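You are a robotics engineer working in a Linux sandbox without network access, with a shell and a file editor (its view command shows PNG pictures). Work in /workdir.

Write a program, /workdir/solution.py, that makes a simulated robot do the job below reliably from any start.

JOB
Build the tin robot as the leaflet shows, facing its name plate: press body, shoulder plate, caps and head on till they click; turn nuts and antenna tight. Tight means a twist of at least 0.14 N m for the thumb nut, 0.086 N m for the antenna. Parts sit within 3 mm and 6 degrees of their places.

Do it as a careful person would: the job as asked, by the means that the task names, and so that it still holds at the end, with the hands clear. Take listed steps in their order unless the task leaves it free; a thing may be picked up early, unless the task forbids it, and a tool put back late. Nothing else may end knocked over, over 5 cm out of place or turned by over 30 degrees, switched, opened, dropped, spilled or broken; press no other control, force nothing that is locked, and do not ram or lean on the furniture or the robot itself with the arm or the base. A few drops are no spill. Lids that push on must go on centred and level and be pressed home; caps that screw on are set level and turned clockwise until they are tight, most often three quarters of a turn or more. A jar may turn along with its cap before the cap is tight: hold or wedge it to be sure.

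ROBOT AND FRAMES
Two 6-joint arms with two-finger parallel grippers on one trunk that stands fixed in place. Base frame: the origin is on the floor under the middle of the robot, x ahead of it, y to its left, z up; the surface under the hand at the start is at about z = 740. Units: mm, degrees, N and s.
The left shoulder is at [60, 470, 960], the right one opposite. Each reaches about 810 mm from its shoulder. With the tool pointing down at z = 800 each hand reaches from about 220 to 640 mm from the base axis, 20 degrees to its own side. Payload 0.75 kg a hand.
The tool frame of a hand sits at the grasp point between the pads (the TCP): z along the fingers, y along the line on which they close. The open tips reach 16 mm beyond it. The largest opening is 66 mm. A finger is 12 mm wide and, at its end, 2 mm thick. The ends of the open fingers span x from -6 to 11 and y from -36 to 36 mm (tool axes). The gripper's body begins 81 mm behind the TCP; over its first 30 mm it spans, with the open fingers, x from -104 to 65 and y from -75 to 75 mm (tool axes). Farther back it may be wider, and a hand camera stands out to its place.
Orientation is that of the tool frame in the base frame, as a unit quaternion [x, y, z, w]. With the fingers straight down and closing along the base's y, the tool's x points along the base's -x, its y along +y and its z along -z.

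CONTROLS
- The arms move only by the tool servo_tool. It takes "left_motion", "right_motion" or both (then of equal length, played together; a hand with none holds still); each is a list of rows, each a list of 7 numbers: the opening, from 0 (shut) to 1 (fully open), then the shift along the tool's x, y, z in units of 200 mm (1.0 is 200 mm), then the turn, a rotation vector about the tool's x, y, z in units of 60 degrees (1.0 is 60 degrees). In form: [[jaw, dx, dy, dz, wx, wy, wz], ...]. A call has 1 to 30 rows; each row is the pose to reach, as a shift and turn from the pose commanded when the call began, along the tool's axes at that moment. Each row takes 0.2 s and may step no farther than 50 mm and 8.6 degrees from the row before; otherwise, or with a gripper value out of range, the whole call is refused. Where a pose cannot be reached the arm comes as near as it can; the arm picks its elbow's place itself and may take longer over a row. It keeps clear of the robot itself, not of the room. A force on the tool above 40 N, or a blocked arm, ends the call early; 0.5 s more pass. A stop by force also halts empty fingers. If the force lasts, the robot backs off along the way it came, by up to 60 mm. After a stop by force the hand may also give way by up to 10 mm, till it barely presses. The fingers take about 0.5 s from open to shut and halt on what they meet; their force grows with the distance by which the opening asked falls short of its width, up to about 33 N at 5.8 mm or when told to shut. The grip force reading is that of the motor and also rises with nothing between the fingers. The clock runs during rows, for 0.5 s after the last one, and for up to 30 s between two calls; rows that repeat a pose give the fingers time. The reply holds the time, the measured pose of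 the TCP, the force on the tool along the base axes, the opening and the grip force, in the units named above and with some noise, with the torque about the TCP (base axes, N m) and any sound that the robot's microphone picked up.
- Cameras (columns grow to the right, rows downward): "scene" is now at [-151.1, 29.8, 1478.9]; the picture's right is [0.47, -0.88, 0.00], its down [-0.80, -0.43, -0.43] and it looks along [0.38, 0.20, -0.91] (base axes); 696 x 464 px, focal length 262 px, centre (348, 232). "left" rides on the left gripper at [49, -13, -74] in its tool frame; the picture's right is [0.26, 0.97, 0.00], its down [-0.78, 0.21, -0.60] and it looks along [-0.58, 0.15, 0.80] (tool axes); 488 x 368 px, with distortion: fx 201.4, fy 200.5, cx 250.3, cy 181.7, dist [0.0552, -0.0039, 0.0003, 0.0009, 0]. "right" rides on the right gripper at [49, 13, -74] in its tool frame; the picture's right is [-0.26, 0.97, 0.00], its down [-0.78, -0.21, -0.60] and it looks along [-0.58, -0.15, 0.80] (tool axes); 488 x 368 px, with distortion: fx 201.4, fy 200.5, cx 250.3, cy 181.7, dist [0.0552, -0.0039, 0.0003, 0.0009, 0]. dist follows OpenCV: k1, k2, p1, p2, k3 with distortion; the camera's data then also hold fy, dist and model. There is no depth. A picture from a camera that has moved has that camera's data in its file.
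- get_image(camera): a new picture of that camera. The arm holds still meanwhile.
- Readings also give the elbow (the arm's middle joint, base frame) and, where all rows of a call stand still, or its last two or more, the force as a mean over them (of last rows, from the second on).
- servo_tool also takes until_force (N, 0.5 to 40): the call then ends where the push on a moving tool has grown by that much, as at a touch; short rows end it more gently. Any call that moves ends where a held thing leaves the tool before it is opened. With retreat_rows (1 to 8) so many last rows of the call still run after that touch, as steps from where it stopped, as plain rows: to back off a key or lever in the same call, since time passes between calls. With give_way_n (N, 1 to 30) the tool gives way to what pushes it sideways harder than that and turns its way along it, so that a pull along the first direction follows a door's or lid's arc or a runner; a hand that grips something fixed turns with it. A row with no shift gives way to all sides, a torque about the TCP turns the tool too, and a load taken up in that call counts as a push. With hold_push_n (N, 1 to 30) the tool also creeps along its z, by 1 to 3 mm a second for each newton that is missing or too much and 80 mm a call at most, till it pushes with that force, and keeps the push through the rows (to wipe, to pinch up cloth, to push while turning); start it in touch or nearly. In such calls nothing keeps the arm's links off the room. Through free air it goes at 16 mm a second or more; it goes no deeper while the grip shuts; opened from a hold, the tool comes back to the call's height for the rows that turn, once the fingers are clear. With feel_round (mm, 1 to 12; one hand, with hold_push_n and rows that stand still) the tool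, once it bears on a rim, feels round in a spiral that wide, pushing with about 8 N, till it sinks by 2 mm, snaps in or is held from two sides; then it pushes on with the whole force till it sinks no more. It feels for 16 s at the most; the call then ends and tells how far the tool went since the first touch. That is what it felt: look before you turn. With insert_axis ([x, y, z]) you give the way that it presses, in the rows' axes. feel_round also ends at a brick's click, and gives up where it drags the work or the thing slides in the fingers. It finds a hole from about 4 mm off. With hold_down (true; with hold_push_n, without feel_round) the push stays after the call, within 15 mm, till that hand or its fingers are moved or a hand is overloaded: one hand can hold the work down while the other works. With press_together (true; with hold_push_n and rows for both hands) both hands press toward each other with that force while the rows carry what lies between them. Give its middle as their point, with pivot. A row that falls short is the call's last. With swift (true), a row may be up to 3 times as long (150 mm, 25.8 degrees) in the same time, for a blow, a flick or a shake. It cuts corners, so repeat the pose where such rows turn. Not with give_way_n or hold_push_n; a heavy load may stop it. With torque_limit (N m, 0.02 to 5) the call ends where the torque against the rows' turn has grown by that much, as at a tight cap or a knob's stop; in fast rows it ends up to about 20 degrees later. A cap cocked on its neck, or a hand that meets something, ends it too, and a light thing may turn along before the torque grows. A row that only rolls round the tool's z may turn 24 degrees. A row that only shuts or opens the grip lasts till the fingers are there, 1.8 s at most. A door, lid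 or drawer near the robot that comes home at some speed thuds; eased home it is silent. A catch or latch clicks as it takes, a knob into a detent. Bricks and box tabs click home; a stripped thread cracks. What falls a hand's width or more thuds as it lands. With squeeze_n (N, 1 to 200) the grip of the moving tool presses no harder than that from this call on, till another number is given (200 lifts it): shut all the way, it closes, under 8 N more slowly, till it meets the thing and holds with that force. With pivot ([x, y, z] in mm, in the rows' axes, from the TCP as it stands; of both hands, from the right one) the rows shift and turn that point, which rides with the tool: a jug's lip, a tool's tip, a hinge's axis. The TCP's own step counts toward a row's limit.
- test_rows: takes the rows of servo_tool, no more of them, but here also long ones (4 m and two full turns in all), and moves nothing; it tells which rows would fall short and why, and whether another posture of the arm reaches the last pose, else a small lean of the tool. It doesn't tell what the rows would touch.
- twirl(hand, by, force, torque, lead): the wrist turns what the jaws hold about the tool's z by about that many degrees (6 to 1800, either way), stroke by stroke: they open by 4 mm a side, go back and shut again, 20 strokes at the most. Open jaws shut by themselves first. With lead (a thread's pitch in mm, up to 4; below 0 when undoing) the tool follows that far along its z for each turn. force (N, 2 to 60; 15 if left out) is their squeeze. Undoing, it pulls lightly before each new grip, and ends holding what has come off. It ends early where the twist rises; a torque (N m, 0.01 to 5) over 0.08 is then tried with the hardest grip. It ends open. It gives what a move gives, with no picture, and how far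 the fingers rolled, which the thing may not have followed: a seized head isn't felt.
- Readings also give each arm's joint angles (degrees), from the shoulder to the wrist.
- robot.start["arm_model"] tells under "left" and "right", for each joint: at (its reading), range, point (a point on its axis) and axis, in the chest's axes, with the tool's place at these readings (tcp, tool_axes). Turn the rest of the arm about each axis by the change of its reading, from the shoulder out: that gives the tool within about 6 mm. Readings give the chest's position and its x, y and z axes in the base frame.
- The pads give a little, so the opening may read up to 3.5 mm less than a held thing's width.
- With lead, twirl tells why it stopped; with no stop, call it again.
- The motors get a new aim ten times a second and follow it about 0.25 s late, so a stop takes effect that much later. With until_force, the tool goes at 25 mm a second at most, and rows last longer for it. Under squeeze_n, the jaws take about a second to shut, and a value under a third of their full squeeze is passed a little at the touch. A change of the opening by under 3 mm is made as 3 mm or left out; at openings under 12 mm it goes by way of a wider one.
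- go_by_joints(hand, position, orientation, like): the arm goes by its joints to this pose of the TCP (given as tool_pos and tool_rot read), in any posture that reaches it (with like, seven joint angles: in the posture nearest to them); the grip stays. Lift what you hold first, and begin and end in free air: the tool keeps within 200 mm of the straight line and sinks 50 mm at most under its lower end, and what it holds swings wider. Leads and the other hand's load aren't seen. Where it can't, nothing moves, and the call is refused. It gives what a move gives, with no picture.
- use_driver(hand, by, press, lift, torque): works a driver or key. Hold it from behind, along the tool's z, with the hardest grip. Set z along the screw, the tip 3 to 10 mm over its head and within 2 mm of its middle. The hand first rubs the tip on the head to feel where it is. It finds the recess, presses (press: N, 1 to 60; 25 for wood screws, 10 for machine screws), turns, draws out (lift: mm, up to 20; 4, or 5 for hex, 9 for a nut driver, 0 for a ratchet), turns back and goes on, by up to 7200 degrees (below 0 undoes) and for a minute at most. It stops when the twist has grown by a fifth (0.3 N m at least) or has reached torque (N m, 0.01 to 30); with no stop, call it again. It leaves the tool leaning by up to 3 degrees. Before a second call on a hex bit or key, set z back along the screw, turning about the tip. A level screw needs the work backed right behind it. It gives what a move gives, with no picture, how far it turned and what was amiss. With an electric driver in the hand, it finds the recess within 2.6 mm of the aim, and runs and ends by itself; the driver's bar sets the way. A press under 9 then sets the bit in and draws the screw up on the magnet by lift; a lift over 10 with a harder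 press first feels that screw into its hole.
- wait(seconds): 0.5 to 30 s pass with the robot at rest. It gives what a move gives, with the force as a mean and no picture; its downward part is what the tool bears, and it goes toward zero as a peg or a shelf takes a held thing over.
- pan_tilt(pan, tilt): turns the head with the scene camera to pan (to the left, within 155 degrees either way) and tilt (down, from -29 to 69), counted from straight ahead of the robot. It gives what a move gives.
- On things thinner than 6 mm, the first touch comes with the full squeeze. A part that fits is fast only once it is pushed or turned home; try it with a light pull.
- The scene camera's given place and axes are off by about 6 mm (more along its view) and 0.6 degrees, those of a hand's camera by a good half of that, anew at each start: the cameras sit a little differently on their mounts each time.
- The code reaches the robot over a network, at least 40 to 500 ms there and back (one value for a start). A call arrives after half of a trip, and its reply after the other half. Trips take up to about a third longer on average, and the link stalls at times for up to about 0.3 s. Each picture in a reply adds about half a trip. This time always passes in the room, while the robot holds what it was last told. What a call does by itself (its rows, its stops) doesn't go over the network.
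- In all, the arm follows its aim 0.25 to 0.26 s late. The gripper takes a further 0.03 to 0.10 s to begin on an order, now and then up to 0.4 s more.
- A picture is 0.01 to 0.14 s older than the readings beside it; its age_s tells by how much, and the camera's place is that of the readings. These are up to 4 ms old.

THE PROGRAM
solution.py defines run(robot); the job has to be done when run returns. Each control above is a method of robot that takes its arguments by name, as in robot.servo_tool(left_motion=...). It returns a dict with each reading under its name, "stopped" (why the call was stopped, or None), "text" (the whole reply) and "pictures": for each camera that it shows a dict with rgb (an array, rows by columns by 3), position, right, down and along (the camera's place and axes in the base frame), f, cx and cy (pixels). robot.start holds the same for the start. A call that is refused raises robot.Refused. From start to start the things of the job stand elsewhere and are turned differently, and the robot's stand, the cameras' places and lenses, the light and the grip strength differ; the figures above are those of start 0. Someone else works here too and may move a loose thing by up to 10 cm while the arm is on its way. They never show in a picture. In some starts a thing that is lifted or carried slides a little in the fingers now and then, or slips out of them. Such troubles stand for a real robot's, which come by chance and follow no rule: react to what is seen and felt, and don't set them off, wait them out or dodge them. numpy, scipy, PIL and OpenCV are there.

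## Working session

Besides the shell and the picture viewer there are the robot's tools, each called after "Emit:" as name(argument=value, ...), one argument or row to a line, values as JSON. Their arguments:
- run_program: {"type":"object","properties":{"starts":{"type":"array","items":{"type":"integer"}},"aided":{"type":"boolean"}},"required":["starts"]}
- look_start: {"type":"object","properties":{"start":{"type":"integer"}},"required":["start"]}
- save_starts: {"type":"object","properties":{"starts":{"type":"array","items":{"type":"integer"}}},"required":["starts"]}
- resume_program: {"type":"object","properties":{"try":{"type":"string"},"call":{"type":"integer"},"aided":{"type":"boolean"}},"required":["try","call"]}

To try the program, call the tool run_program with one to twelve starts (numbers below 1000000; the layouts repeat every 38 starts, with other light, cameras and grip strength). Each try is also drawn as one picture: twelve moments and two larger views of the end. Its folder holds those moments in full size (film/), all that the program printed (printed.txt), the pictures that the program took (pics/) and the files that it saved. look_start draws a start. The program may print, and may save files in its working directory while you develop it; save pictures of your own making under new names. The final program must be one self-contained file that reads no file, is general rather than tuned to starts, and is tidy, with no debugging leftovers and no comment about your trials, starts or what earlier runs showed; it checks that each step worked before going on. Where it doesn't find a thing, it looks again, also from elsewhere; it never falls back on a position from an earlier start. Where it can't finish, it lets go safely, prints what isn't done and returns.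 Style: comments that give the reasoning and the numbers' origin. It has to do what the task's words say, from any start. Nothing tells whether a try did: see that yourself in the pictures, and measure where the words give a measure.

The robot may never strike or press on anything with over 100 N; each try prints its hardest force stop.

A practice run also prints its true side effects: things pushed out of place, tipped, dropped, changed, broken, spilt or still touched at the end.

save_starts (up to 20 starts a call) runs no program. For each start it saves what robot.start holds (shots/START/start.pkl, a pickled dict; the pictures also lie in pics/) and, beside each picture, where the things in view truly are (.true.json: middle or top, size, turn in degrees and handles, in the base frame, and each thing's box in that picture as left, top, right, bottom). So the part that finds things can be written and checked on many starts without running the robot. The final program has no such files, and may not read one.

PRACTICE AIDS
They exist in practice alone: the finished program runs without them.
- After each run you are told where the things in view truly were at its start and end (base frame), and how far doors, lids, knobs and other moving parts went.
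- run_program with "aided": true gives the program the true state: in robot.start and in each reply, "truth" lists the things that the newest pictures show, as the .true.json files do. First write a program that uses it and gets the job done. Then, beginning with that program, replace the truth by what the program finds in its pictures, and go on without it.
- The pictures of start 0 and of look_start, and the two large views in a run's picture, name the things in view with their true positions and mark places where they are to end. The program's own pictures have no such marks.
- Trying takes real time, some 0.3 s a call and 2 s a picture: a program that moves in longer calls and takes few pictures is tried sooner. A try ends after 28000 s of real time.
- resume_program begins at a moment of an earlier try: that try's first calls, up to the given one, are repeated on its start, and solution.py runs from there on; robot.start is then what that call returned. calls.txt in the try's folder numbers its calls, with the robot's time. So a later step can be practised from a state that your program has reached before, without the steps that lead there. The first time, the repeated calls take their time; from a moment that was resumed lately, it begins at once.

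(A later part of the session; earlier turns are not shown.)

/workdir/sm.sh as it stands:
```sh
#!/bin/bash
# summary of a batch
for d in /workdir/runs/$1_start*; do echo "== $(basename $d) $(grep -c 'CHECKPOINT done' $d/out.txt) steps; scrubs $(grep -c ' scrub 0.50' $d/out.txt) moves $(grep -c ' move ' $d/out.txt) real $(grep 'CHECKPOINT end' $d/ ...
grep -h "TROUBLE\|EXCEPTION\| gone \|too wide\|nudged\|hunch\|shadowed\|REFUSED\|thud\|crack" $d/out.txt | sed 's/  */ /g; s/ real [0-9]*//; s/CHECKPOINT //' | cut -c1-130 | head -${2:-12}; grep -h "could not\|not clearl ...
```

Emit:
run_program(
  starts=[44,55,74,68],
  aided=true,
)

```text
start 44: the program ran to its end; ended at 482 s after 303 calls; force stops 0; side effects: none; picture: runs/064_start44/film.png
truly, at the start (base frame, mm): robot stand middle [497.0, 39.0, 790.0], turned -14.0 degrees; robot foot middle [288.0, 76.0, 748.0], turned -140.0 degrees; robot leg middle [481.0, -138.0, 763.0], turned 105.0 degrees; robot foot middle [400.0, 242.0, 748.0], turned -11.0 degrees; robot leg middle [545.0, 145.0, 763.0], turned 8.0 degrees; hip plate middle [317.0, 176.0, 745.0], turned -2.0 degrees; spring motor middle [354.0, 379.0, 757.0], turned 75.0 degrees; chest panel middle [506.0, 322.0, 761.0], turned -91.0 degrees; winding key middle [505.0, 248.0, 763.0], turned -91.0 degrees; robot arm middle [445.0, -400.0, 748.0], turned 38.0 degrees; robot arm middle [306.0, -426.0, 748.0], turned 85.0 degrees; neck ring middle [280.0, -259.0, 745.0], turned -38.0 degrees; crown disc middle [334.0, -250.0, 745.0], turned -85.0 degrees; thumb nut middle [359.0, 317.0, 747.0], turned 159.0 degrees; thumb nut middle [285.0, -80.0, 747.0], turned -19.0 degrees; robot body middle [686.0, 312.0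, 768.0], turned 159.0 degrees
truly, at the end (base frame, mm): robot stand middle [353.0, 197.0, 790.0], turned -24.0 degrees; robot foot middle [270.0, 33.0, 748.0], turned -120.0 degrees; robot leg middle [481.0, -138.0, 763.0], turned 105.0 degrees; robot foot middle [380.0, 60.0, 748.0], turned -40.0 degrees; robot leg middle [567.0, 397.0, 763.0], turned 13.0 degrees; hip plate middle [371.0, 504.0, 745.0], turned -1.0 degrees; spring motor middle [354.0, 379.0, 757.0], turned 75.0 degrees; chest panel middle [506.0, 322.0, 761.0], turned -91.0 degrees; winding key middle [505.0, 248.0, 763.0], turned -91.0 degrees; robot arm middle [445.0, -400.0, 748.0], turned 38.0 degrees; robot arm middle [306.0, -426.0, 748.0], turned 85.0 degrees; neck ring middle [280.0, -259.0, 745.0], turned -38.0 degrees; crown disc middle [334.0, -250.0, 745.0], turned -85.0 degrees; thumb nut middle [359.0, 317.0, 747.0], turned 159.0 degrees; thumb nut middle [285.0, -80.0, 747.0], turned -19.0 degrees; robot body middle [686.0, 312.0, 768.0], turned 159.0 degrees
Trouble: the fingers met something on the way to the foot.
Trouble: the fingers met something on the way to the foot.
Trouble: the fingers met something on the way to the foot.
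Trouble: no hand can get at the foot.
Trouble: the fingers met something on the way to the foot.
Trouble: the foot does not go in.
Trouble: the fingers met something on the way to the foot.
Trouble: the fingers met something on the way to the foot.
Trouble: the fingers met something on the way to the foot.
Trouble: no hand can get at the foot.
Trouble: the fingers met something on the way to the foot.
Giving up, as it failed 7 times over. Not done: foot, foot, leg, leg, hip, nut, nut, body, motor, key, panel, shoulder, arm, arm, cap, cap, ring, head, crown, antenna.

start 55: the program ran to its end; ended at 2209 s after 1188 calls; force stops 0; side effects: none; picture: runs/064_start55/film.png
truly, at the start (base frame, mm): robot stand middle [414.0, 0.0, 790.0], turned 157.0 degrees; robot foot middle [386.0, 345.0, 748.0], turned -143.0 degrees; robot leg middle [200.0, 277.0, 763.0], turned -170.0 degrees; robot foot middle [393.0, 477.0, 748.0], turned 23.0 degrees; robot leg middle [395.0, 141.0, 763.0], turned 83.0 degrees; hip plate middle [265.0, 349.0, 745.0], turned 100.0 degrees; spring motor middle [327.0, 198.0, 757.0], turned 157.0 degrees; chest panel middle [496.0, 370.0, 761.0], turned -88.0 degrees; winding key middle [499.0, 296.0, 763.0], turned -88.0 degrees; robot arm middle [318.0, -293.0, 748.0], turned -16.0 degrees; robot arm middle [414.0, -238.0, 748.0], turned 169.0 degrees; neck ring middle [278.0, 112.0, 745.0], turned -173.0 degrees; crown disc middle [251.0, -72.0, 745.0], turned -42.0 degrees; thumb nut middle [327.0, -105.0, 747.0], turned 130.0 degrees; thumb nut middle [442.0, 158.0, 747.0], turned -129.0 degrees; robot body middle [587.0, 361.0, 768.0], turned -96.0 degrees
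truly, at the end (base frame, mm): robot stand middle [344.0, 197.0, 790.0], turned 97.0 degrees; robot foot middle [347.0, 219.0, 764.0], turned 97.0 degrees; robot leg middle [341.0, 174.0, 795.0], turned 106.0 degrees; robot foot middle [352.0, 175.0, 764.0], turned 97.0 degrees; robot leg middle [336.0, 218.0, 795.0], turned 25.0 degrees; hip plate middle [338.0, 195.0, 823.0], turned 96.0 degrees; winding key middle [330.0, 231.0, 869.0], turned 97.0 degrees; robot arm middle [366.0, 250.0, 909.0], turned 96.0 degrees; robot arm middle [377.0, 149.0, 909.0], turned 97.0 degrees; crown disc middle [339.0, 195.0, 955.0], turned -96.0 degrees; robot body middle [338.0, 195.0, 859.0], turned 96.0 degrees; shoulder plate middle [338.0, 195.0, 907.0], turned -83.0 degrees; shoulder cap middle [333.0, 246.0, 925.0], turned 54.0 degrees; shoulder cap middle [344.0, 145.0, 925.0], turned -67.0 degrees; robot head middle [338.0, 196.0, 940.0], turned 98.0 degrees; antenna middle [338.0, 196.0, 983.0], turned 68.0 degrees
Trouble: the stand is not where it was.
Trouble: the arm does not go in.
The robot is built.

start 74: the program ran to its end; ended at 203 s after 134 calls; force stops 0; side effects: none; picture: runs/064_start74/film.png
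truly, at the start (base frame, mm): robot stand middle [462.0, 215.0, 790.0], turned 62.0 degrees; robot foot middle [280.0, 366.0, 748.0], turned 151.0 degrees; robot leg middle [340.0, 14.0, 763.0], turned -98.0 degrees; robot foot middle [740.0, 418.0, 748.0], turned 8.0 degrees; robot leg middle [372.0, 332.0, 763.0], turned 70.0 degrees; hip plate middle [319.0, 168.0, 745.0], turned -175.0 degrees; spring motor middle [424.0, 470.0, 757.0], turned -19.0 degrees; chest panel middle [578.0, 338.0, 761.0], turned -82.0 degrees; winding key middle [589.0, 264.0, 763.0], turned -82.0 degrees; robot arm middle [385.0, -109.0, 748.0], turned 44.0 degrees; robot arm middle [336.0, -250.0, 748.0], turned -62.0 degrees; neck ring middle [340.0, 81.0, 745.0], turned 61.0 degrees; crown disc middle [532.0, -55.0, 745.0], turned -139.0 degrees; thumb nut middle [566.0, 422.0, 747.0], turned -145.0 degrees; thumb nut middle [594.0, 173.0, 747.0], turned 66.0 degrees; robot body middle [512.0, 592.0, 768.0], turned 89.0 degrees
truly, at the end (base frame, mm): robot stand middle [462.0, 215.0, 790.0], turned 62.0 degrees; robot foot middle [280.0, 366.0, 748.0], turned 151.0 degrees; robot leg middle [340.0, 14.0, 763.0], turned -98.0 degrees; robot foot middle [740.0, 418.0, 748.0], turned 8.0 degrees; robot leg middle [372.0, 332.0, 763.0], turned 70.0 degrees; hip plate middle [319.0, 168.0, 745.0], turned -175.0 degrees; spring motor middle [424.0, 470.0, 757.0], turned -19.0 degrees; chest panel middle [578.0, 338.0, 761.0], turned -82.0 degrees; winding key middle [589.0, 264.0, 763.0], turned -82.0 degrees; robot arm middle [385.0, -109.0, 748.0], turned 44.0 degrees; robot arm middle [336.0, -250.0, 748.0], turned -62.0 degrees; neck ring middle [340.0, 81.0, 745.0],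 turned 61.0 degrees; crown disc middle [532.0, -55.0, 745.0], turned -139.0 degrees; thumb nut middle [566.0, 422.0, 747.0], turned -145.0 degrees; thumb nut middle [594.0, 173.0, 747.0], turned 66.0 degrees; robot body middle [512.0, 592.0, 768.0], turned 89.0 degrees
Trouble: the fingers shut to 0.0 mm on the hip.
Trouble: the fingers shut to 0.0 mm on the hip.
Trouble: the fingers shut to 0.0 mm on the hip.
Trouble: no hand can get at the hip.
Trouble: the fingers shut to 0.0 mm on the hip.
Trouble: the fingers shut to 0.0 mm on the hip.
Trouble: the fingers shut to 0.0 mm on the hip.
Giving up, as it failed 7 times over. Not done: foot, foot, leg, leg, hip, nut, nut, body, motor, key, panel, shoulder, arm, arm, cap, cap, ring, head, crown, antenna.

start 68: the program ran to its end; ended at 783 s after 421 calls; force stops 13, the hardest at 66 N; side effects: none; picture: runs/064_start68/film.png
truly, at the start (base frame, mm): robot stand middle [553.0, 38.0, 790.0], turned 93.0 degrees; robot foot middle [399.0, 38.0, 748.0], turned 12.0 degrees; robot leg middle [512.0, 208.0, 763.0], turned -83.0 degrees; robot foot middle [321.0, 42.0, 748.0], turned 121.0 degrees; robot leg middle [367.0, 392.0, 763.0], turned 10.0 degrees; hip plate middle [587.0, 526.0, 745.0], turned -74.0 degrees; spring motor middle [572.0, 419.0, 757.0], turned -93.0 degrees; chest panel middle [595.0, 259.0, 761.0], turned -87.0 degrees; winding key middle [599.0, 186.0, 763.0], turned -87.0 degrees; robot arm middle [591.0, -259.0, 748.0], turned 1.0 degrees; robot arm middle [620.0, -416.0, 748.0], turned 12.0 degrees; neck ring middle [475.0, -123.0, 745.0], turned -140.0 degrees; crown disc middle [534.0, -124.0, 745.0], turned 20.0 degrees; thumb nut middle [542.0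, 258.0, 747.0], turned -118.0 degrees; thumb nut middle [348.0, 244.0, 747.0], turned 13.0 degrees; robot body middle [471.0, 319.0, 768.0], turned 88.0 degrees
truly, at the end (base frame, mm): robot stand middle [305.0, 148.0, 789.0], turned -176.0 degrees; robot leg middle [283.0, 140.0, 793.0], turned -71.0 degrees; robot foot middle [284.0, 152.0, 762.0], turned -176.0 degrees; hip plate middle [305.0, 142.0, 822.0], turned 4.0 degrees; spring motor middle [572.0, 419.0, 757.0], turned -93.0 degrees; chest panel middle [595.0, 259.0, 761.0], turned -87.0 degrees; winding key middle [599.0, 186.0, 763.0], turned -87.0 degrees; robot arm middle [591.0, -259.0, 748.0], turned 1.0 degrees; robot arm middle [620.0, -416.0, 748.0], turned 12.0 degrees; neck ring middle [475.0, -123.0, 745.0], turned -140.0 degrees; crown disc middle [534.0, -124.0, 745.0], turned 20.0 degrees; thumb nut middle [283.0, 141.0, 840.0], turned -167.0 degrees; thumb nut middle [327.0, 144.0, 835.0], turned 90.0 degrees; robot body middle [471.0, 319.0, 768.0], turned 88.0 degrees; shoulder plate middle [371.0, -409.0, 758.0], turned 89.0 degrees; shoulder cap middle [483.0, -336.0, 747.0], turned 52.0 degrees
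s stopped: stopped in row 2 (left hand): the force on the tool passed its limit at 56 N (the readings are from after the stop); the commanded pose is now the measured one.
Trouble: the left arm was stopped: stopped in row 2 (left hand): the force on the tool passed its limit at 49 N (the readings are from after the stop); the commanded pose is now the measured one.
Trouble: the left arm was stopped: stopped in row 2 (left hand): the force on the tool passed its limit at 50 N (the readings are from after the stop); the commanded pose is now the measured one.
Trouble: the left arm was stopped: stopped in row 2 (left hand): the force on the tool passed its limit at 48 N (the readings are from after the stop); the commanded pose is now the measured one.
Trouble: the left arm was stopped: stopped in row 2 (left hand): the force on the tool passed its limit at 49 N (the readings are from after the stop); the commanded pose is now the measured one.
Giving up, as it failed 7 times over. Not done: nut, body, motor, key, panel, shoulder, arm, arm, cap, cap, ring, head, crown, antenna.
Trouble: the left arm was stopped: stopped in row 2 (left hand): the force on the tool passed its limit at 50 N (the readings are from after the stop); the commanded pose is now the measured one.
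Trouble: the left arm was stopped: stopped in row 2 (left hand): the force on the tool passed its limit at 64 N (the readings are from after the stop); the commanded pose is now the measured one.
Trouble: the left arm was stopped: stopped in row 2 (left hand): the force on the tool passed its limit at 64 N (the readings are from after the stop); the commanded pose is now the measured one.
Trouble: the left arm was stopped: stopped in row 2 (left hand): the force on the tool passed its limit at 56 N (the readings are from after the stop); the commanded pose is now the measured one.
Trouble: the left arm was stopped: stopped in row 2 (left hand): the force on the tool passed its limit at 50 N (the readings are from after the stop); the commanded pose is now the measured one.
Trouble: the left arm was stopped: stopped in row 2 (left hand): the force on the tool passed its limit at 59 N (the readings are from after the stop); the commanded pose is now the measured one.
Trouble: the left arm was stopped: stopped in row 2 (left hand): the force on the tool passed its limit at 66 N (the readings are from after the stop); the commanded pose is now the measured one.
The hands could not be taken clear.
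```

```bash
cd /workdir && ./sm.sh 064 6; cat src/e_arm.py src/f_scene.py
```

```text
== 064_start44 0 steps; scrubs 0 moves 12 real 510
82 TROUBLE the fingers met something on the way to the foot
90 TROUBLE the fingers met something on the way to the foot
97 TROUBLE the fingers met something on the way to the foot
102 TROUBLE no hand can get at the foot
180 TROUBLE the fingers met something on the way to the foot
233 TROUBLE the foot does not go in
Giving up, as it failed 7 times over. Not done: foot, foot, leg, leg, hip, nut, nut, body, motor, ke
064_start44 foot [ 102.4 -108.6  -15.9] y-16 t0 | foot [  58.4 -108.6  -15.9] y-16 t0 | leg [136.2 263.8 -31.7] y0 t0 | leg [ 92.2 263.8 -31.7] y0 t0 | hip [-108.4  281.8  -78. ] y22 t0 | nut [-21.3 106.1 -88.7] y0 t0 | nut [-65.3 106.1 -88.7] y0 t0 | body [257.3 234.5 -90.5] y-177 t90 | motor [ -73
== 064_start55 20 steps; scrubs 0 moves 38 real 2921
131 TROUBLE the stand is not where it was
630 nudged key 0.03 [ 0. -0.1 -2.5 0.04 0.32 -0.56] [-3.4 2.9 -1.1]
768 TROUBLE the arm does not go in
1170 nudged head 0.60 [ 0.19 0.49 0. 0.22 0.63 -4.74] [-6.1 6.8 2.7]
064_start55 nut unseen | nut unseen | motor unseen | key [-1.5 -0.  -0.8] y0 t3 | panel unseen | arm [-2.1 -2.   1. ] y0 t1 | cap [-2.  -1.1  1.3] y0 t0
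== 064_start68 6 steps; scrubs 0 moves 10 real 1081
107 TROUBLE the stand is not where it was
372 TROUBLE the nut is not seen in the fingers
376 TROUBLE the left arm was stopped: stopped in row 9 (left hand): the force on the tool passed its limit at 61 N (the readings a
379 TROUBLE the left arm was stopped: stopped in row 2 (left hand): the force on the tool passed its limit at 56 N (the readings a
382 TROUBLE the left arm was stopped: stopped in row 2 (left hand): the force on the tool passed its limit at 49 N (the readings a
385 TROUBLE the left arm was stopped: stopped in row 2 (left hand): the force on the tool passed its limit at 50 N (the readings a
Giving up, as it failed 7 times over. Not done: nut, body, motor, key, panel, shoulder, arm, arm, ca
The hands could not be taken clear.
064_start68 foot [-1.3 -0.4 -1.8] y0 t1 | nut [0.4 0.3 4.2] y0 t1 | body [-177.6 -165.4  -87.7] y-96 t90 | motor [-285.3 -262.  -107.2] y82 t0 | key [-332.9  -27.7 -106.5] y88 t0 | panel [-297.   -75.4 -107.5] y88 t0 | shoulder [ -27.   553.6 -157.8] y84 t0 | arm [-204.9  451.5 -167.4] y176 t0 | arm
== 064_start74 0 steps; scrubs 0 moves 6 real 177
59 TROUBLE the fingers shut to 0.0 mm on the hip
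69 TROUBLE the fingers shut to 0.0 mm on the hip
78 TROUBLE the fingers shut to 0.0 mm on the hip
84 TROUBLE no hand can get at the hip
103 TROUBLE the fingers shut to 0.0 mm on the hip
113 TROUBLE the fingers shut to 0.0 mm on the hip
Giving up, as it failed 7 times over. Not done: foot, foot, leg, leg, hip, nut, nut, body, motor, ke
064_start74 foot [ 69.9 237.2 -15.9] y89 t0 | foot [ 25.9 237.2 -15.9] y89 t0 | leg [ 83.1 128.4 -31.7] y0 t0 | leg [ 39.1 128.4 -31.7] y0 t0 | hip [-108.6   98.2  -78. ] y-56 t0 | nut [  46.9 -142.3  -88.7] y0 t0 | nut [   2.9 -142.3  -88.7] y0 t0 | body [356.2 126.8 -90.5] y27 t90 | motor [ 207.3 


# ---------------------------------------------------------------------------
# Moving an arm. Targets are true poses of the tool; the commands lead them by
# the joints' sag and friction.
# ---------------------------------------------------------------------------

class Trouble(Exception):
    """A step did not go as meant; the message says what was seen or felt."""


def floats(values):
    return np.asarray(values, float).tolist()


def finger_balls():
    """Balls (x, y, z, radius) that fill the finger on the tool's +y side, with its pad at y = 0."""
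    balls = []
    for z in (15.2, 12, 8, 3, -4, -13, -24, -37, -52, -70):
        t = min((16.2 - z) / 71.2, 1)
        inner, outer = 6.8 * t, 1.8 + 29.2 * t
        r = (outer - inner) / 2
        balls += [(x, inner + r, z, r) for x in np.linspace(-1.3 - 24.7 * t + r, 8.6 + 16 * t - r, 3)]
    return np.array(balls)


FINGER_BALLS = finger_balls()
# The rail, the large camera, the small camera and the motors, each about 5 mm over size.
PALM_BALLS = np.array([(x, y, -99, 24) for x in (-16, 16) for y in (-55, -28, 0, 28, 55)]
                      + [(-80, 0, -112, 36), (-48, 0, -128, 30), (52, -11, -84, 20), (52, 11, -84, 20),
                         (0, 0, -138, 42), (0, 0, -178, 42)], float)


def moved(T, balls):
    return np.c_[apply(T, balls[:, :3]), balls[:, 3]]


class Arm:
    ROW_SHIFT, ROW_TURN = 48.0, 8.2     # Just under what servo_tool allows a row.
    FULL, GIRTH = 66.0, 45.0            # The largest opening, and the radius of the arm's links.
    # Degrees that each joint gives for 1 N m, from the torque that is read against the joints' lag.
    GIVE = np.array([0.17, 0.135, 0.14, 0.7, 0.7, 4.0])

    def __init__(self, robot, side, belief):
        self.robot, self.side, self.belief = robot, side, belief
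        self.linkage = Linkage(robot.start, side)
        self.tool = belief.add(TrueTool(self.linkage), TrueTool.SPREAD)
        self.take(robot.start)
        self.picture = Picture(robot.start['pictures'][side])
        self.told_mount = inv(self.linkage.tool(self.q)) @ self.picture.read
        self.mount = belief.add(Guess(self.told_mount), [2.5, 2.5, 3.5, 0.3, 0.3, 0.3])
        self.jaw, self.held, self.other = self.FULL, None, None
        self.bias, self.clicked, self.calls = np.zeros(6), False, 0
        self.lose_aim()

    @property
    def q(self):
        return self.tool.q

    @property
    def T(self):
        return self.tool.link()[0]

    def refine(self, q, read):
        """The joints are read to 0.1 degree, nearly 1 mm at the hand; the tool's pose tells them ten times finer."""
        T, slopes = self.linkage.slopes(q)
        q = q + np.linalg.solve(slopes.T @ slopes + 0.1 * np.eye(6), slopes.T @ to_step(inv(T) @ read))
        if self.q is not None:
            keep = np.r_[np.ones(18), np.full(6, math.exp(-np.abs(q - self.q).sum() / 150 - 0.002))]
            self.tool.value = self.tool.value * keep
            self.belief.loosen(self.tool, TrueTool.SPREAD * np.sqrt(1 - keep ** 2), keep)
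        self.tool.q = q

    def take(self, reply):
        """Takes over the readings of a reply."""
        own = {key[len(self.side) + 1:]: value for key, value in reply.items() if key.startswith(self.side + '_')}
        self.refine(np.delete(own['joint angles'], 2), pose(own['tool_pos'], Rotation.from_quat(own['tool_rot']).as_matrix()))
        self.opening, self.grip_force = own['opening'], own['gripper_force']
        self.force = np.array(own.get('mean force', own['contact_force']), float)
        self.twist = -self.T[:3, 2] @ own['ft_torque']      # Positive where something resists a clockwise roll.

    def call(self, control, **arguments):
        try:
            reply = getattr(self.robot, control)(**arguments)
        except self.robot.Refused as refusal:
            raise Trouble('%s was refused: %s' % (control, refusal))
        self.take(reply)
        self.other.take(reply)
        self.listen(reply)
        self.stopped = reply['stopped'] or next((key for key in reply if 'out of reach' in key), None)

    def listen(self, reply):
        sounds = reply['text'].partition('heard')[2]
        if 'snap' in sounds or 'click' in sounds:
            self.clicked = self.other.clicked = True

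    def shoot(self):
        reply = self.robot.get_image(camera=self.side)
        self.listen(reply)
        self.picture = Picture(reply['pictures'][self.side], self.picture.table_tint)
        self.refine(self.q, self.picture.read @ inv(self.told_mount))
        return self.picture

    def balls(self, q=None, opening=None):
        """Balls that fill the arm; those of the fingers come first."""
        q = self.q if q is None else q
        T, _, points = self.linkage.frames(q + self.tool.value[:6])
        finger = FINGER_BALLS + [0, (self.opening if opening is None else opening) / 2, 0, 0]
        links = np.r_[np.linspace(points[3], points[2], 7), np.linspace(points[2], points[1], 5)[1:3]]
        return np.r_[moved(self.tool.at(q)[0], np.r_[finger, finger * [1, -1, 1, 1], PALM_BALLS]),
                     np.c_[links, np.full(len(links), self.GIRTH)]]

    def posture(self, T, near=None, spare=4.0):
        """The readings for a true pose, or None. The wrist stays bent one way, clear of its dead point,
        and the elbow keeps 16 degrees of bend; `spare` degrees are left to the joints' limits."""
        found = [q for q in self.tool.readings(T, spare) if q[4] > 4 + 2 * spare and abs(q[3]) < 110
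                 and q[2] - self.linkage.kink > 8 + 2 * spare]
        return found[0] if found and (near is None or np.abs(found[0] - near).max() < 60) else None

    def line(self, poses, step, near):
        """Readings along straight lines through true poses, `step` mm apart."""
        path = [near]
        for A, B in zip([poses[0]] + poses, poses):
            span = to_step(inv(A) @ B)
            n = math.ceil(max(np.linalg.norm(span[:3]) / step, np.linalg.norm(span[3:]) / min(6, 1 + step / 3), 1))
            for k in range(1, n + 1):
                path.append(self.posture(blend(A, B, k / n), path[-1], 0.5))
                if path[-1] is None:
                    raise Trouble('a straight move is out of reach of the %s arm' % self.side)
        return path[1:]

    def command(self, q, lean):
        """The command that brings the joints to rest at q, when they come from the sides that `lean` tells."""
        sag, drag = self.linkage.sag_and_drag(q)
        return q - sag + lean * drag - self.bias

    def lose_aim(self):
        """After a call that set its own course, the command is taken to be where the arm would rest."""
        self.lean, self.sure = np.zeros(6), False
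        self.aim = self.command(self.q, self.lean)

    def regain_aim(self):
        """Rows count from the last command, which a move by the joints makes known again. In free air only."""
        T = self.linkage.tool(self.aim)
        self.call('go_by_joints', hand=self.side, position=floats(T[:3, 3]), like=floats(np.insert(self.aim, 2, 0)),
                  orientation=floats(Rotation.from_matrix(T[:3, :3]).as_quat()))
        self.sure, self.calls = not self.stopped, 0

    def split(self, aims):
        """Puts in as many commands as it takes to keep each step within the limits of a row."""
        out, last = [], self.aim
        for aim in aims:
            n = 1
            while True:
                between = np.linspace(last, aim, n + 1)
                poses = [self.linkage.tool(q) for q in between]
                steps = np.array([to_step(inv(A) @ B) for A, B in zip(poses, poses[1:])])
                excess = max(np.linalg.norm(steps[:, :3], axis=1).max() / self.ROW_SHIFT,
                             np.linalg.norm(steps[:, 3:], axis=1).max() / self.ROW_TURN)
                if excess <= 1:
                    break
                n = max(n + 1, int(n * excess))
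            out += list(between[1:])
            last = aim
        return out

    def play(self, aims, jaw=None, **options):
        """Sends rows through these commands, with the opening in mm. Any early end is a Trouble."""
        self.jaw = self.jaw if jaw is None else min(jaw, self.FULL)
        aims = self.split(aims)
        while aims:
            start = inv(self.linkage.tool(self.aim))
            steps = np.array([to_step(start @ self.linkage.tool(aim)) for aim in aims[:30]])
            # A rotation vector wraps round at 180 degrees, so a call ends before that.
            steps = steps[np.logical_and.accumulate(np.linalg.norm(steps[:, 3:], axis=1) < 170)]
            rows = np.c_[np.full(len(steps), self.jaw / self.FULL), steps / np.repeat([200, 60], 3)]
            self.call('servo_tool', **{self.side + '_motion': floats(rows)}, **options)
            self.aim, aims, self.calls = aims[len(rows) - 1], aims[len(rows):], self.calls + 1
            if self.stopped:
                self.lose_aim()
                raise Trouble('the %s arm was stopped: %s' % (self.side, self.stopped))

    def lead(self, path, last):
        """The commands that draw the joints along a path of readings; a joint that hardly moves keeps its lean."""
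        aims = []
        for q in path:
            moving = np.abs(q - last) > 0.15
            self.lean, last = np.where(moving, np.sign(q - last), self.lean), np.where(moving, q, last)
            aims.append(self.command(q, self.lean))
        return aims

    def glide(self, *poses, step=20.0, jaw=None):
        """Moves along straight lines."""
        self.play(self.lead(self.line([self.T, *poses], step, self.q)[1:], self.q), jaw)

    def land(self, start, end, step, jaw=None, free=True):
        """Moves from `start` to `end` so that it arrives within a millimetre.

        A joint stops anywhere within its band of friction, unless it is drawn there from a known side.
        So every joint is first wound back beyond that band. A landing in free air also teaches the bias."""
        path = self.line([start, end], step, self.q)
        travel = path[-1] - path[0]
        self.lean = np.where(np.abs(travel) > [0.5, 0.1, 0.1, 0.5, 0.5, 0.5], np.sign(travel), [1, 1, 1, 1, 0, 1])
        back = self.command(path[0], -self.lean) - self.lean * np.maximum(0.3 - 0.3 * np.abs(travel), 0)
        self.play([back, back] + [self.command(q, self.lean) for q in path[1:]], jaw)
        if free and self.sure:
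            self.bias += 0.3 * np.clip(self.q - path[-1], -0.4, 0.4)

    def bend(self, force):
        """What to add to the command for the tool to push with this force (N, base axes) and in no other way."""
        T, axes, points = self.linkage.frames(self.q)
        return self.GIVE * (np.cross(axes, T[:3, 3] - points) @ force) / 1000

    def grip(self, jaw, **options):
        self.play([self.aim], jaw, **options)

    def roll(self, by, rate, **options):
        """Turns the wrist alone, clockwise by so many degrees, `rate` to a row. Returns whether it was stopped."""
        count = max(math.ceil(abs(by) / rate), 1)
        rows = [[self.jaw / self.FULL, 0, 0, 0, 0, 0, float(by * k / count / 60)] for k in range(1, count + 1)]
        self.call('servo_tool', **{self.side + '_motion': rows}, **options)
        self.aim = self.aim + [0, 0, 0, 0, 0, by * self.linkage.sign]
        if self.stopped:
            self.lose_aim()
        return bool(self.stopped)


# ---------------------------------------------------------------------------
# What the program knows of the table, and how the arms move over it.
# ---------------------------------------------------------------------------

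def downward(point, yaw=0.0, pitch=0.0):
    """A tool pointing down with its camera behind it as it faces `yaw`; `pitch` swings the fingers ahead."""
    return shift(*point) @ turn(Z, yaw) @ turn(Y, 180 - pitch)


def raised(T, height):
    return shift(0, 0, height) @ T


class Part:
    """A thing on the table, in a hand or in its place; its chain leads from the base frame to it."""

    def __init__(self, kind):
        self.kind, self.shape = kind, SHAPES[kind]
        self.guess, self.links = None, []       # It has no guess while it is missing.
        self.host = None                        # The part or arm that it rides on.
        self.built = kind == 'stand'
        self.ups = RESTS[kind][:1]              # Which of its directions may be upward.
        self.doubted = False                    # Whether its place rests on one picture alone.
        self.whence = np.zeros(3)               # Where it was before it was lost.
        self.misses = 0                         # How often in a row a hand has gone for it in vain.

    @property
    def chain(self):
        host = self.host
        return ([] if host is None else [host.tool] if isinstance(host, Arm) else host.chain) + self.links

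    @property
    def root(self):
        return self.host.root if isinstance(self.host, Part) else self

    @property
    def T(self):
        return follow(self.chain)[0]

    @property
    def centre(self):
        return apply(self.T, self.shape.centre)


class Scene:
    def __init__(self, robot):
        self.robot, self.belief = robot, Belief()
        self.left, self.right = self.arms = [Arm(robot, side, self.belief) for side in ('left', 'right')]
        self.left.other, self.right.other = self.right, self.left
        self.fixtures = [(np.eye(4), DECK)]     # The poses and shapes of what is only in the way.
        self.table = None                       # The outline of the table's top, as far as it was seen.
        self.kit = [Part(kind) for kind in SHAPES for _ in range(2 if kind in TWINS else 1)]
        for part in self.kit:
            if part.kind in RACKED:
                self.put(part, self.first('rack'), shift(*RACKED[part.kind]), [1, 0.5, 0.5, 2, 1, 1])
        for arm in self.arms:
            self.belief.fit(self.fingers(arm, arm, 1.0), (14, 8, 4, 2))

    @property
    def parts(self):
        """The parts whose places are known."""
        return [part for part in self.kit if part.root.guess]

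    def first(self, kind):
        return next(part for part in self.kit if part.kind == kind)

    def put(self, part, host, T, spread, about=None):
        """Gives the part a new guess: T in the frame of its host, which is a part, an arm or None for the table.

        The spread counts along the host's axes, and its turns are about the part's middle or the point `about`."""
        self.forget(part)
        middle = shift(*(apply(T, part.shape.centre) if about is None else about))
        part.guess = self.belief.add(Guess(middle), spread)
        part.host, part.links = host, [part.guess, inv(middle) @ T]
        if host in self.arms:
            host.held = part

    def lay(self, part, T, slack=3.0, spin=4.0):
        self.put(part, None, T, [slack, slack, 0.15, 0.1, 0.1, spin])
        part.ups = [T[2, :3]]

    def forget(self, part):
        self.belief.drop(part.guess)
        if part.host in self.arms:
            part.host.held = None
        part.guess, part.links, part.host = None, [], None

    def lose(self, part):
        """A part that fell or was struck may lie any way up."""
        part.whence = part.centre if part.guess else part.whence
        self.forget(part)
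        part.ups = RESTS[part.kind]

    # Looking.

    def fingers(self, viewer, arm, weight=0.0):
        chain = [Back(viewer.mount)] + ([] if arm is viewer else [Back(viewer.tool), arm.tool])
        return [Sighting(viewer.picture, FINGERS[s], chain + [shift(0, s * arm.opening / 2, 0)], weight) for s in BOTH]

    def sightings(self, viewer, wanted):
        """The wanted parts as the viewer's last picture should show them, followed by all that may hide them."""
        eye = [Back(viewer.mount), Back(viewer.tool)]
        found = [Sighting(viewer.picture, part.shape, eye + part.chain) for part in wanted]
        found += [Sighting(viewer.picture, part.shape, eye + part.chain, 0.0) for part in self.parts if part not in wanted]
        found += [Sighting(viewer.picture, PALM, eye + [viewer.other.tool], 0.0)]
        return found + self.fingers(viewer, viewer) + self.fingers(viewer, viewer.other)

    def snap(self, viewer, parts, reach):
        """Shifts the guesses so that the parts cover the right colours, up to `reach` pixels away."""
        sightings = self.sightings(viewer, parts)
        offset, _ = best_shift(sightings, reach)
        first = sightings[0]
        chain = first.chain + [shift(*first.shape.centre)]
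        T, cov = follow(chain)[0], self.belief.cov
        ray = viewer.picture.rays(viewer.picture.project(T[:3, 3]) + offset)[0]
        self.belief.pin(chain, pose(ray * np.linalg.norm(T[:3, 3]), T), [1.5, 1.5, 1.5, 99, 99, 99])
        self.belief.cov = cov

    def fit(self, viewers, parts, reaches=(6, 3, 2), search=0):
        """Fits the parts to the viewers' last pictures. Returns the share of each part's edges that was found.

        A part that isn't found must not bend the calibration, so the fit is then made again without it.
        Of what is built, some 75 % of the edges are found if it is in its place, and 10 % if it has moved."""
        for again in (False, True):
            saved = self.belief.save()
            if search:
                self.snap(viewers[0], parts, search)
            views = [self.sightings(viewer, parts) for viewer in viewers]
            self.belief.fit([s for view in views for s in view], reaches)
            if again or not search or self.belief.jump(saved) < 6:
                break
            # So wide a jump rather means that things on the table are not where they were thought to be.
            note('  jump', self.belief.jump(saved), [part.kind for part in parts])
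            self.belief.restore(saved)
            for root in {part.root for part in parts if part.root.host is None}:
                self.belief.loosen(root.guess, [10, 10, 0, 0, 0, 5])
        seen = {part: sum(view[k].seen for view in views) for k, part in enumerate(parts)}
        found = {part: sum(view[k].seen * view[k].support for view in views) / max(seen[part], 8)
                 for k, part in enumerate(parts)}
        for part in parts:
            # The side of a leg that lies mirrors the table, which hides a quarter of its edges.
            found[part] /= 0.75 if part.kind == 'leg' and abs(part.T[2, 2]) < 0.5 else 1
        note_fit(self, viewers, views, parts, found, seen, self.belief.jump(saved))
        self.hidden = [part for part in parts if seen[part] < 8]
        built = [(seen[part], found[part]) for part in parts if part.built]
        self.robot_seen = sum(count * share for count, share in built) >= 0.33 * sum(count for count, _ in built)
        good = [part for part in parts if found[part] > FOUND or part in self.hidden]
        if len(good) < len(parts):
            self.belief.restore(saved)
            if good:
                self.belief.fit([s for viewer in viewers for s in self.sightings(viewer, good)], reaches)
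        return found

    def look(self, viewers, parts, **how):
        for viewer in viewers:
            viewer.shoot()
        return self.fit(viewers, parts, **how)

    def aimed(self, arm, point, axes, distance, spot=(0, -0.2)):
        """The tool's pose with these axes that has the point in view just beyond the fingertips."""
        return pose(point - axes[:3, :3] @ apply(arm.mount.value, unit([*spot, 1]) * distance), axes)

    # Keeping clear.

    def obstacles(self, skip=()):
        return [(part.T, part.shape) for part in self.parts
                if part not in skip and not isinstance(part.host, Arm)] + self.fixtures

    def load(self, arm):
        """The balls of what the arm holds, in the tool's axes."""
        return moved(inv(arm.T) @ arm.held.T, arm.held.shape.balls) if arm.held else np.zeros((0, 4))

    def gaps(self, arm, balls, obstacles, others=None):
        """How far each ball is from the table, the obstacles, the arm's own foot and the other arm (up to 30 mm)."""
        P, r = balls[:, :3], balls[:, 3]
        gaps = np.minimum(P[:, 2] - TABLE_Z - r, 30)
        for T, shape in obstacles:
            gaps = np.minimum(gaps, shape.gaps(apply(inv(T), P), r))
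        foot = np.linalg.norm(P[:, :2] - arm.linkage.shoulder[:2], axis=1) - r - 110
        gaps = np.minimum(gaps, np.where(r < Arm.GIRTH, np.maximum(foot, P[:, 2] - r - arm.linkage.shoulder[2] - 50), 30))
        if others is None:
            others = np.r_[arm.other.balls(), moved(arm.other.T, self.load(arm.other))]
        if len(others):
            # The robot refuses moves that bring its arms within some 20 mm of each other.
            gaps = np.minimum(gaps, (cdist(P, others[:, :3]) - others[:, 3]).min(1) - r - 20)
        return gaps

    def free(self, arm, corners, obstacles, margin, ends=(0, -1)):
        """Whether a path of readings keeps the margin clear of everything, or as much as its given ends allow."""
        path = [corners[0]]
        for a, b in zip(corners, corners[1:]):
            path += list(np.linspace(a, b, 2 + int((np.abs(b - a) * [10, 10, 7, 4, 4, 2]).sum() / 14))[1:])
        load, opening = self.load(arm), max(arm.opening, arm.jaw)
        balls = np.array([np.r_[arm.balls(q, opening), moved(arm.tool.at(q)[0], load)] for q in path])
        gaps = self.gaps(arm, balls.reshape(-1, 4), obstacles).reshape(len(path), -1)
        wanted = np.full(gaps.shape, margin)
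        for end in ends:
            away = np.linalg.norm(balls[..., :3] - balls[end, :, :3], axis=2)
            wanted = np.minimum(wanted, gaps[end].min() - 1.5 + 0.12 * away)
        return (gaps >= wanted).all()

    def exits(self, arm, q, height, obstacles, margin):
        """Yields free ways from q up to a height: straight up, toward the shoulder or out to a side."""
        T = arm.tool.at(q)[0]
        inward = heading(arm.linkage.shoulder - T[:3, 3])
        for angle, length in ((0, 0), (0, 50), (90, 60), (-90, 60), (180, 60), (0, 120), (60, 130), (-60, 130), (0, 220)):
            aside = shift(*(turn(Z, inward + angle)[:3, 0] * length))
            low, top = (arm.posture(aside @ raised(T, max(z - T[2, 3], 0)), q, 1.0) for z in (0, height))
            for way in ([q, top], [q, low, top]):
                if all(p is not None for p in way) and self.free(arm, way, obstacles, margin, [0]):
                    yield way
                    break

    def route(self, arm, goal):
        """The lowest free path: a part that slips has the least way to fall."""
        obstacles = self.obstacles()
        for margin in (15.0, 7.0):
            if self.free(arm, [arm.q, goal], obstacles, margin):
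                return [goal]
            for height in (815, 860, 910, 970, 1040, 1120):
                ups, downs = (list(islice(self.exits(arm, q, height, obstacles, margin), 3)) for q in (arm.q, goal))
                for up, down in product(ups, downs):
                    if self.free(arm, [up[-1], down[-1]], obstacles, margin):
                        return up[1:] + down[::-1]
        return None

    def travel(self, arm, goal, jaw=None):
        """Takes the arm through free air to these readings; the other arm makes way if need be."""
        if goal is None:
            raise Trouble('a place is out of reach of the %s arm' % arm.side)
        # Each call counts from the one before, so the command drifts: by a millimetre in ten calls.
        if not arm.sure or arm.calls > 10 and not arm.held:
            arm.regain_aim()
        corners = self.route(arm, goal)
        if corners is None and not self.parked(arm.other) and not arm.other.held:
            self.park(arm.other)
            corners = self.route(arm, goal)
        if corners is None:
            raise Trouble('no free way was found for the %s arm' % arm.side)
        aims, last = [], arm.q
        for q in corners:
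            if np.abs(q - last).max() > 0.2 or q is goal:
                # The arm follows 0.25 s late; a repeated row keeps it from cutting the corner.
                aims += arm.lead([q], last) * (1 if q is goal else 2)
                last = q
        arm.play(aims, jaw)

    def rest_posture(self, arm):
        """High up and on the arm's own side, with the wrist rolled as it is."""
        inward = -np.sign(arm.linkage.shoulder[1])
        return np.array([arm.linkage.sign * inward * 10, -12, 100, 0, 85, arm.q[5]])

    def parked(self, arm):
        return np.abs(arm.q - self.rest_posture(arm)).max() < 4

    def park(self, arm):
        if not self.parked(arm):
            goal = self.rest_posture(arm)
            if self.route(arm, goal) is None:
                raise Trouble('the %s arm has no free way out' % arm.side)
            self.travel(arm, goal)

    def watch(self, viewer, point, subjects, worker_postures=()):
        """Brings the viewer's camera to where it sees the most of the subjects from the side, clear of the other arm."""
        worker, obstacles = viewer.other, self.obstacles()
        others = np.concatenate([worker.balls(q) for q in [worker.q, *worker_postures]]
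                                + [moved(worker.T, self.load(worker))])
        facing = heading(point - viewer.linkage.shoulder)
        sightings = [s for s in self.sightings(viewer, subjects) if s.chain[1:2] and isinstance(s.chain[1], Back)]
        places = [follow(s.chain[2:])[0] for s in sightings]
        own, options = self.fingers(viewer, viewer), []
        for yaw in facing + np.arange(-75, 76, 15):
            for pitch in (45, 30, 15, 60):
                for distance in (190, 215, 240, 280):
                    T = self.aimed(viewer, point, downward(point, yaw, pitch), distance)
                    q = viewer.posture(T)
                    if q is None or self.gaps(viewer, viewer.balls(q), obstacles, others).min() < 12:
                        continue
                    for s, place in zip(sightings, places):
                        s.chain = [inv(T @ viewer.mount.value) @ place]
                    lay_out(sightings + own, 5)
                    merit = np.sqrt([s.weights.sum() for s in sightings[:len(subjects)]]).prod() ** (1 / len(subjects))
                    options.append((merit * (1 - np.abs(q - viewer.q).sum() / 3000), q))
                    break
        for _, q in sorted(options, key=lambda option: -option[0])[:4]:
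            if self.route(viewer, q) is not None:
                self.travel(viewer, q, Arm.FULL)
                return True
        return False
```

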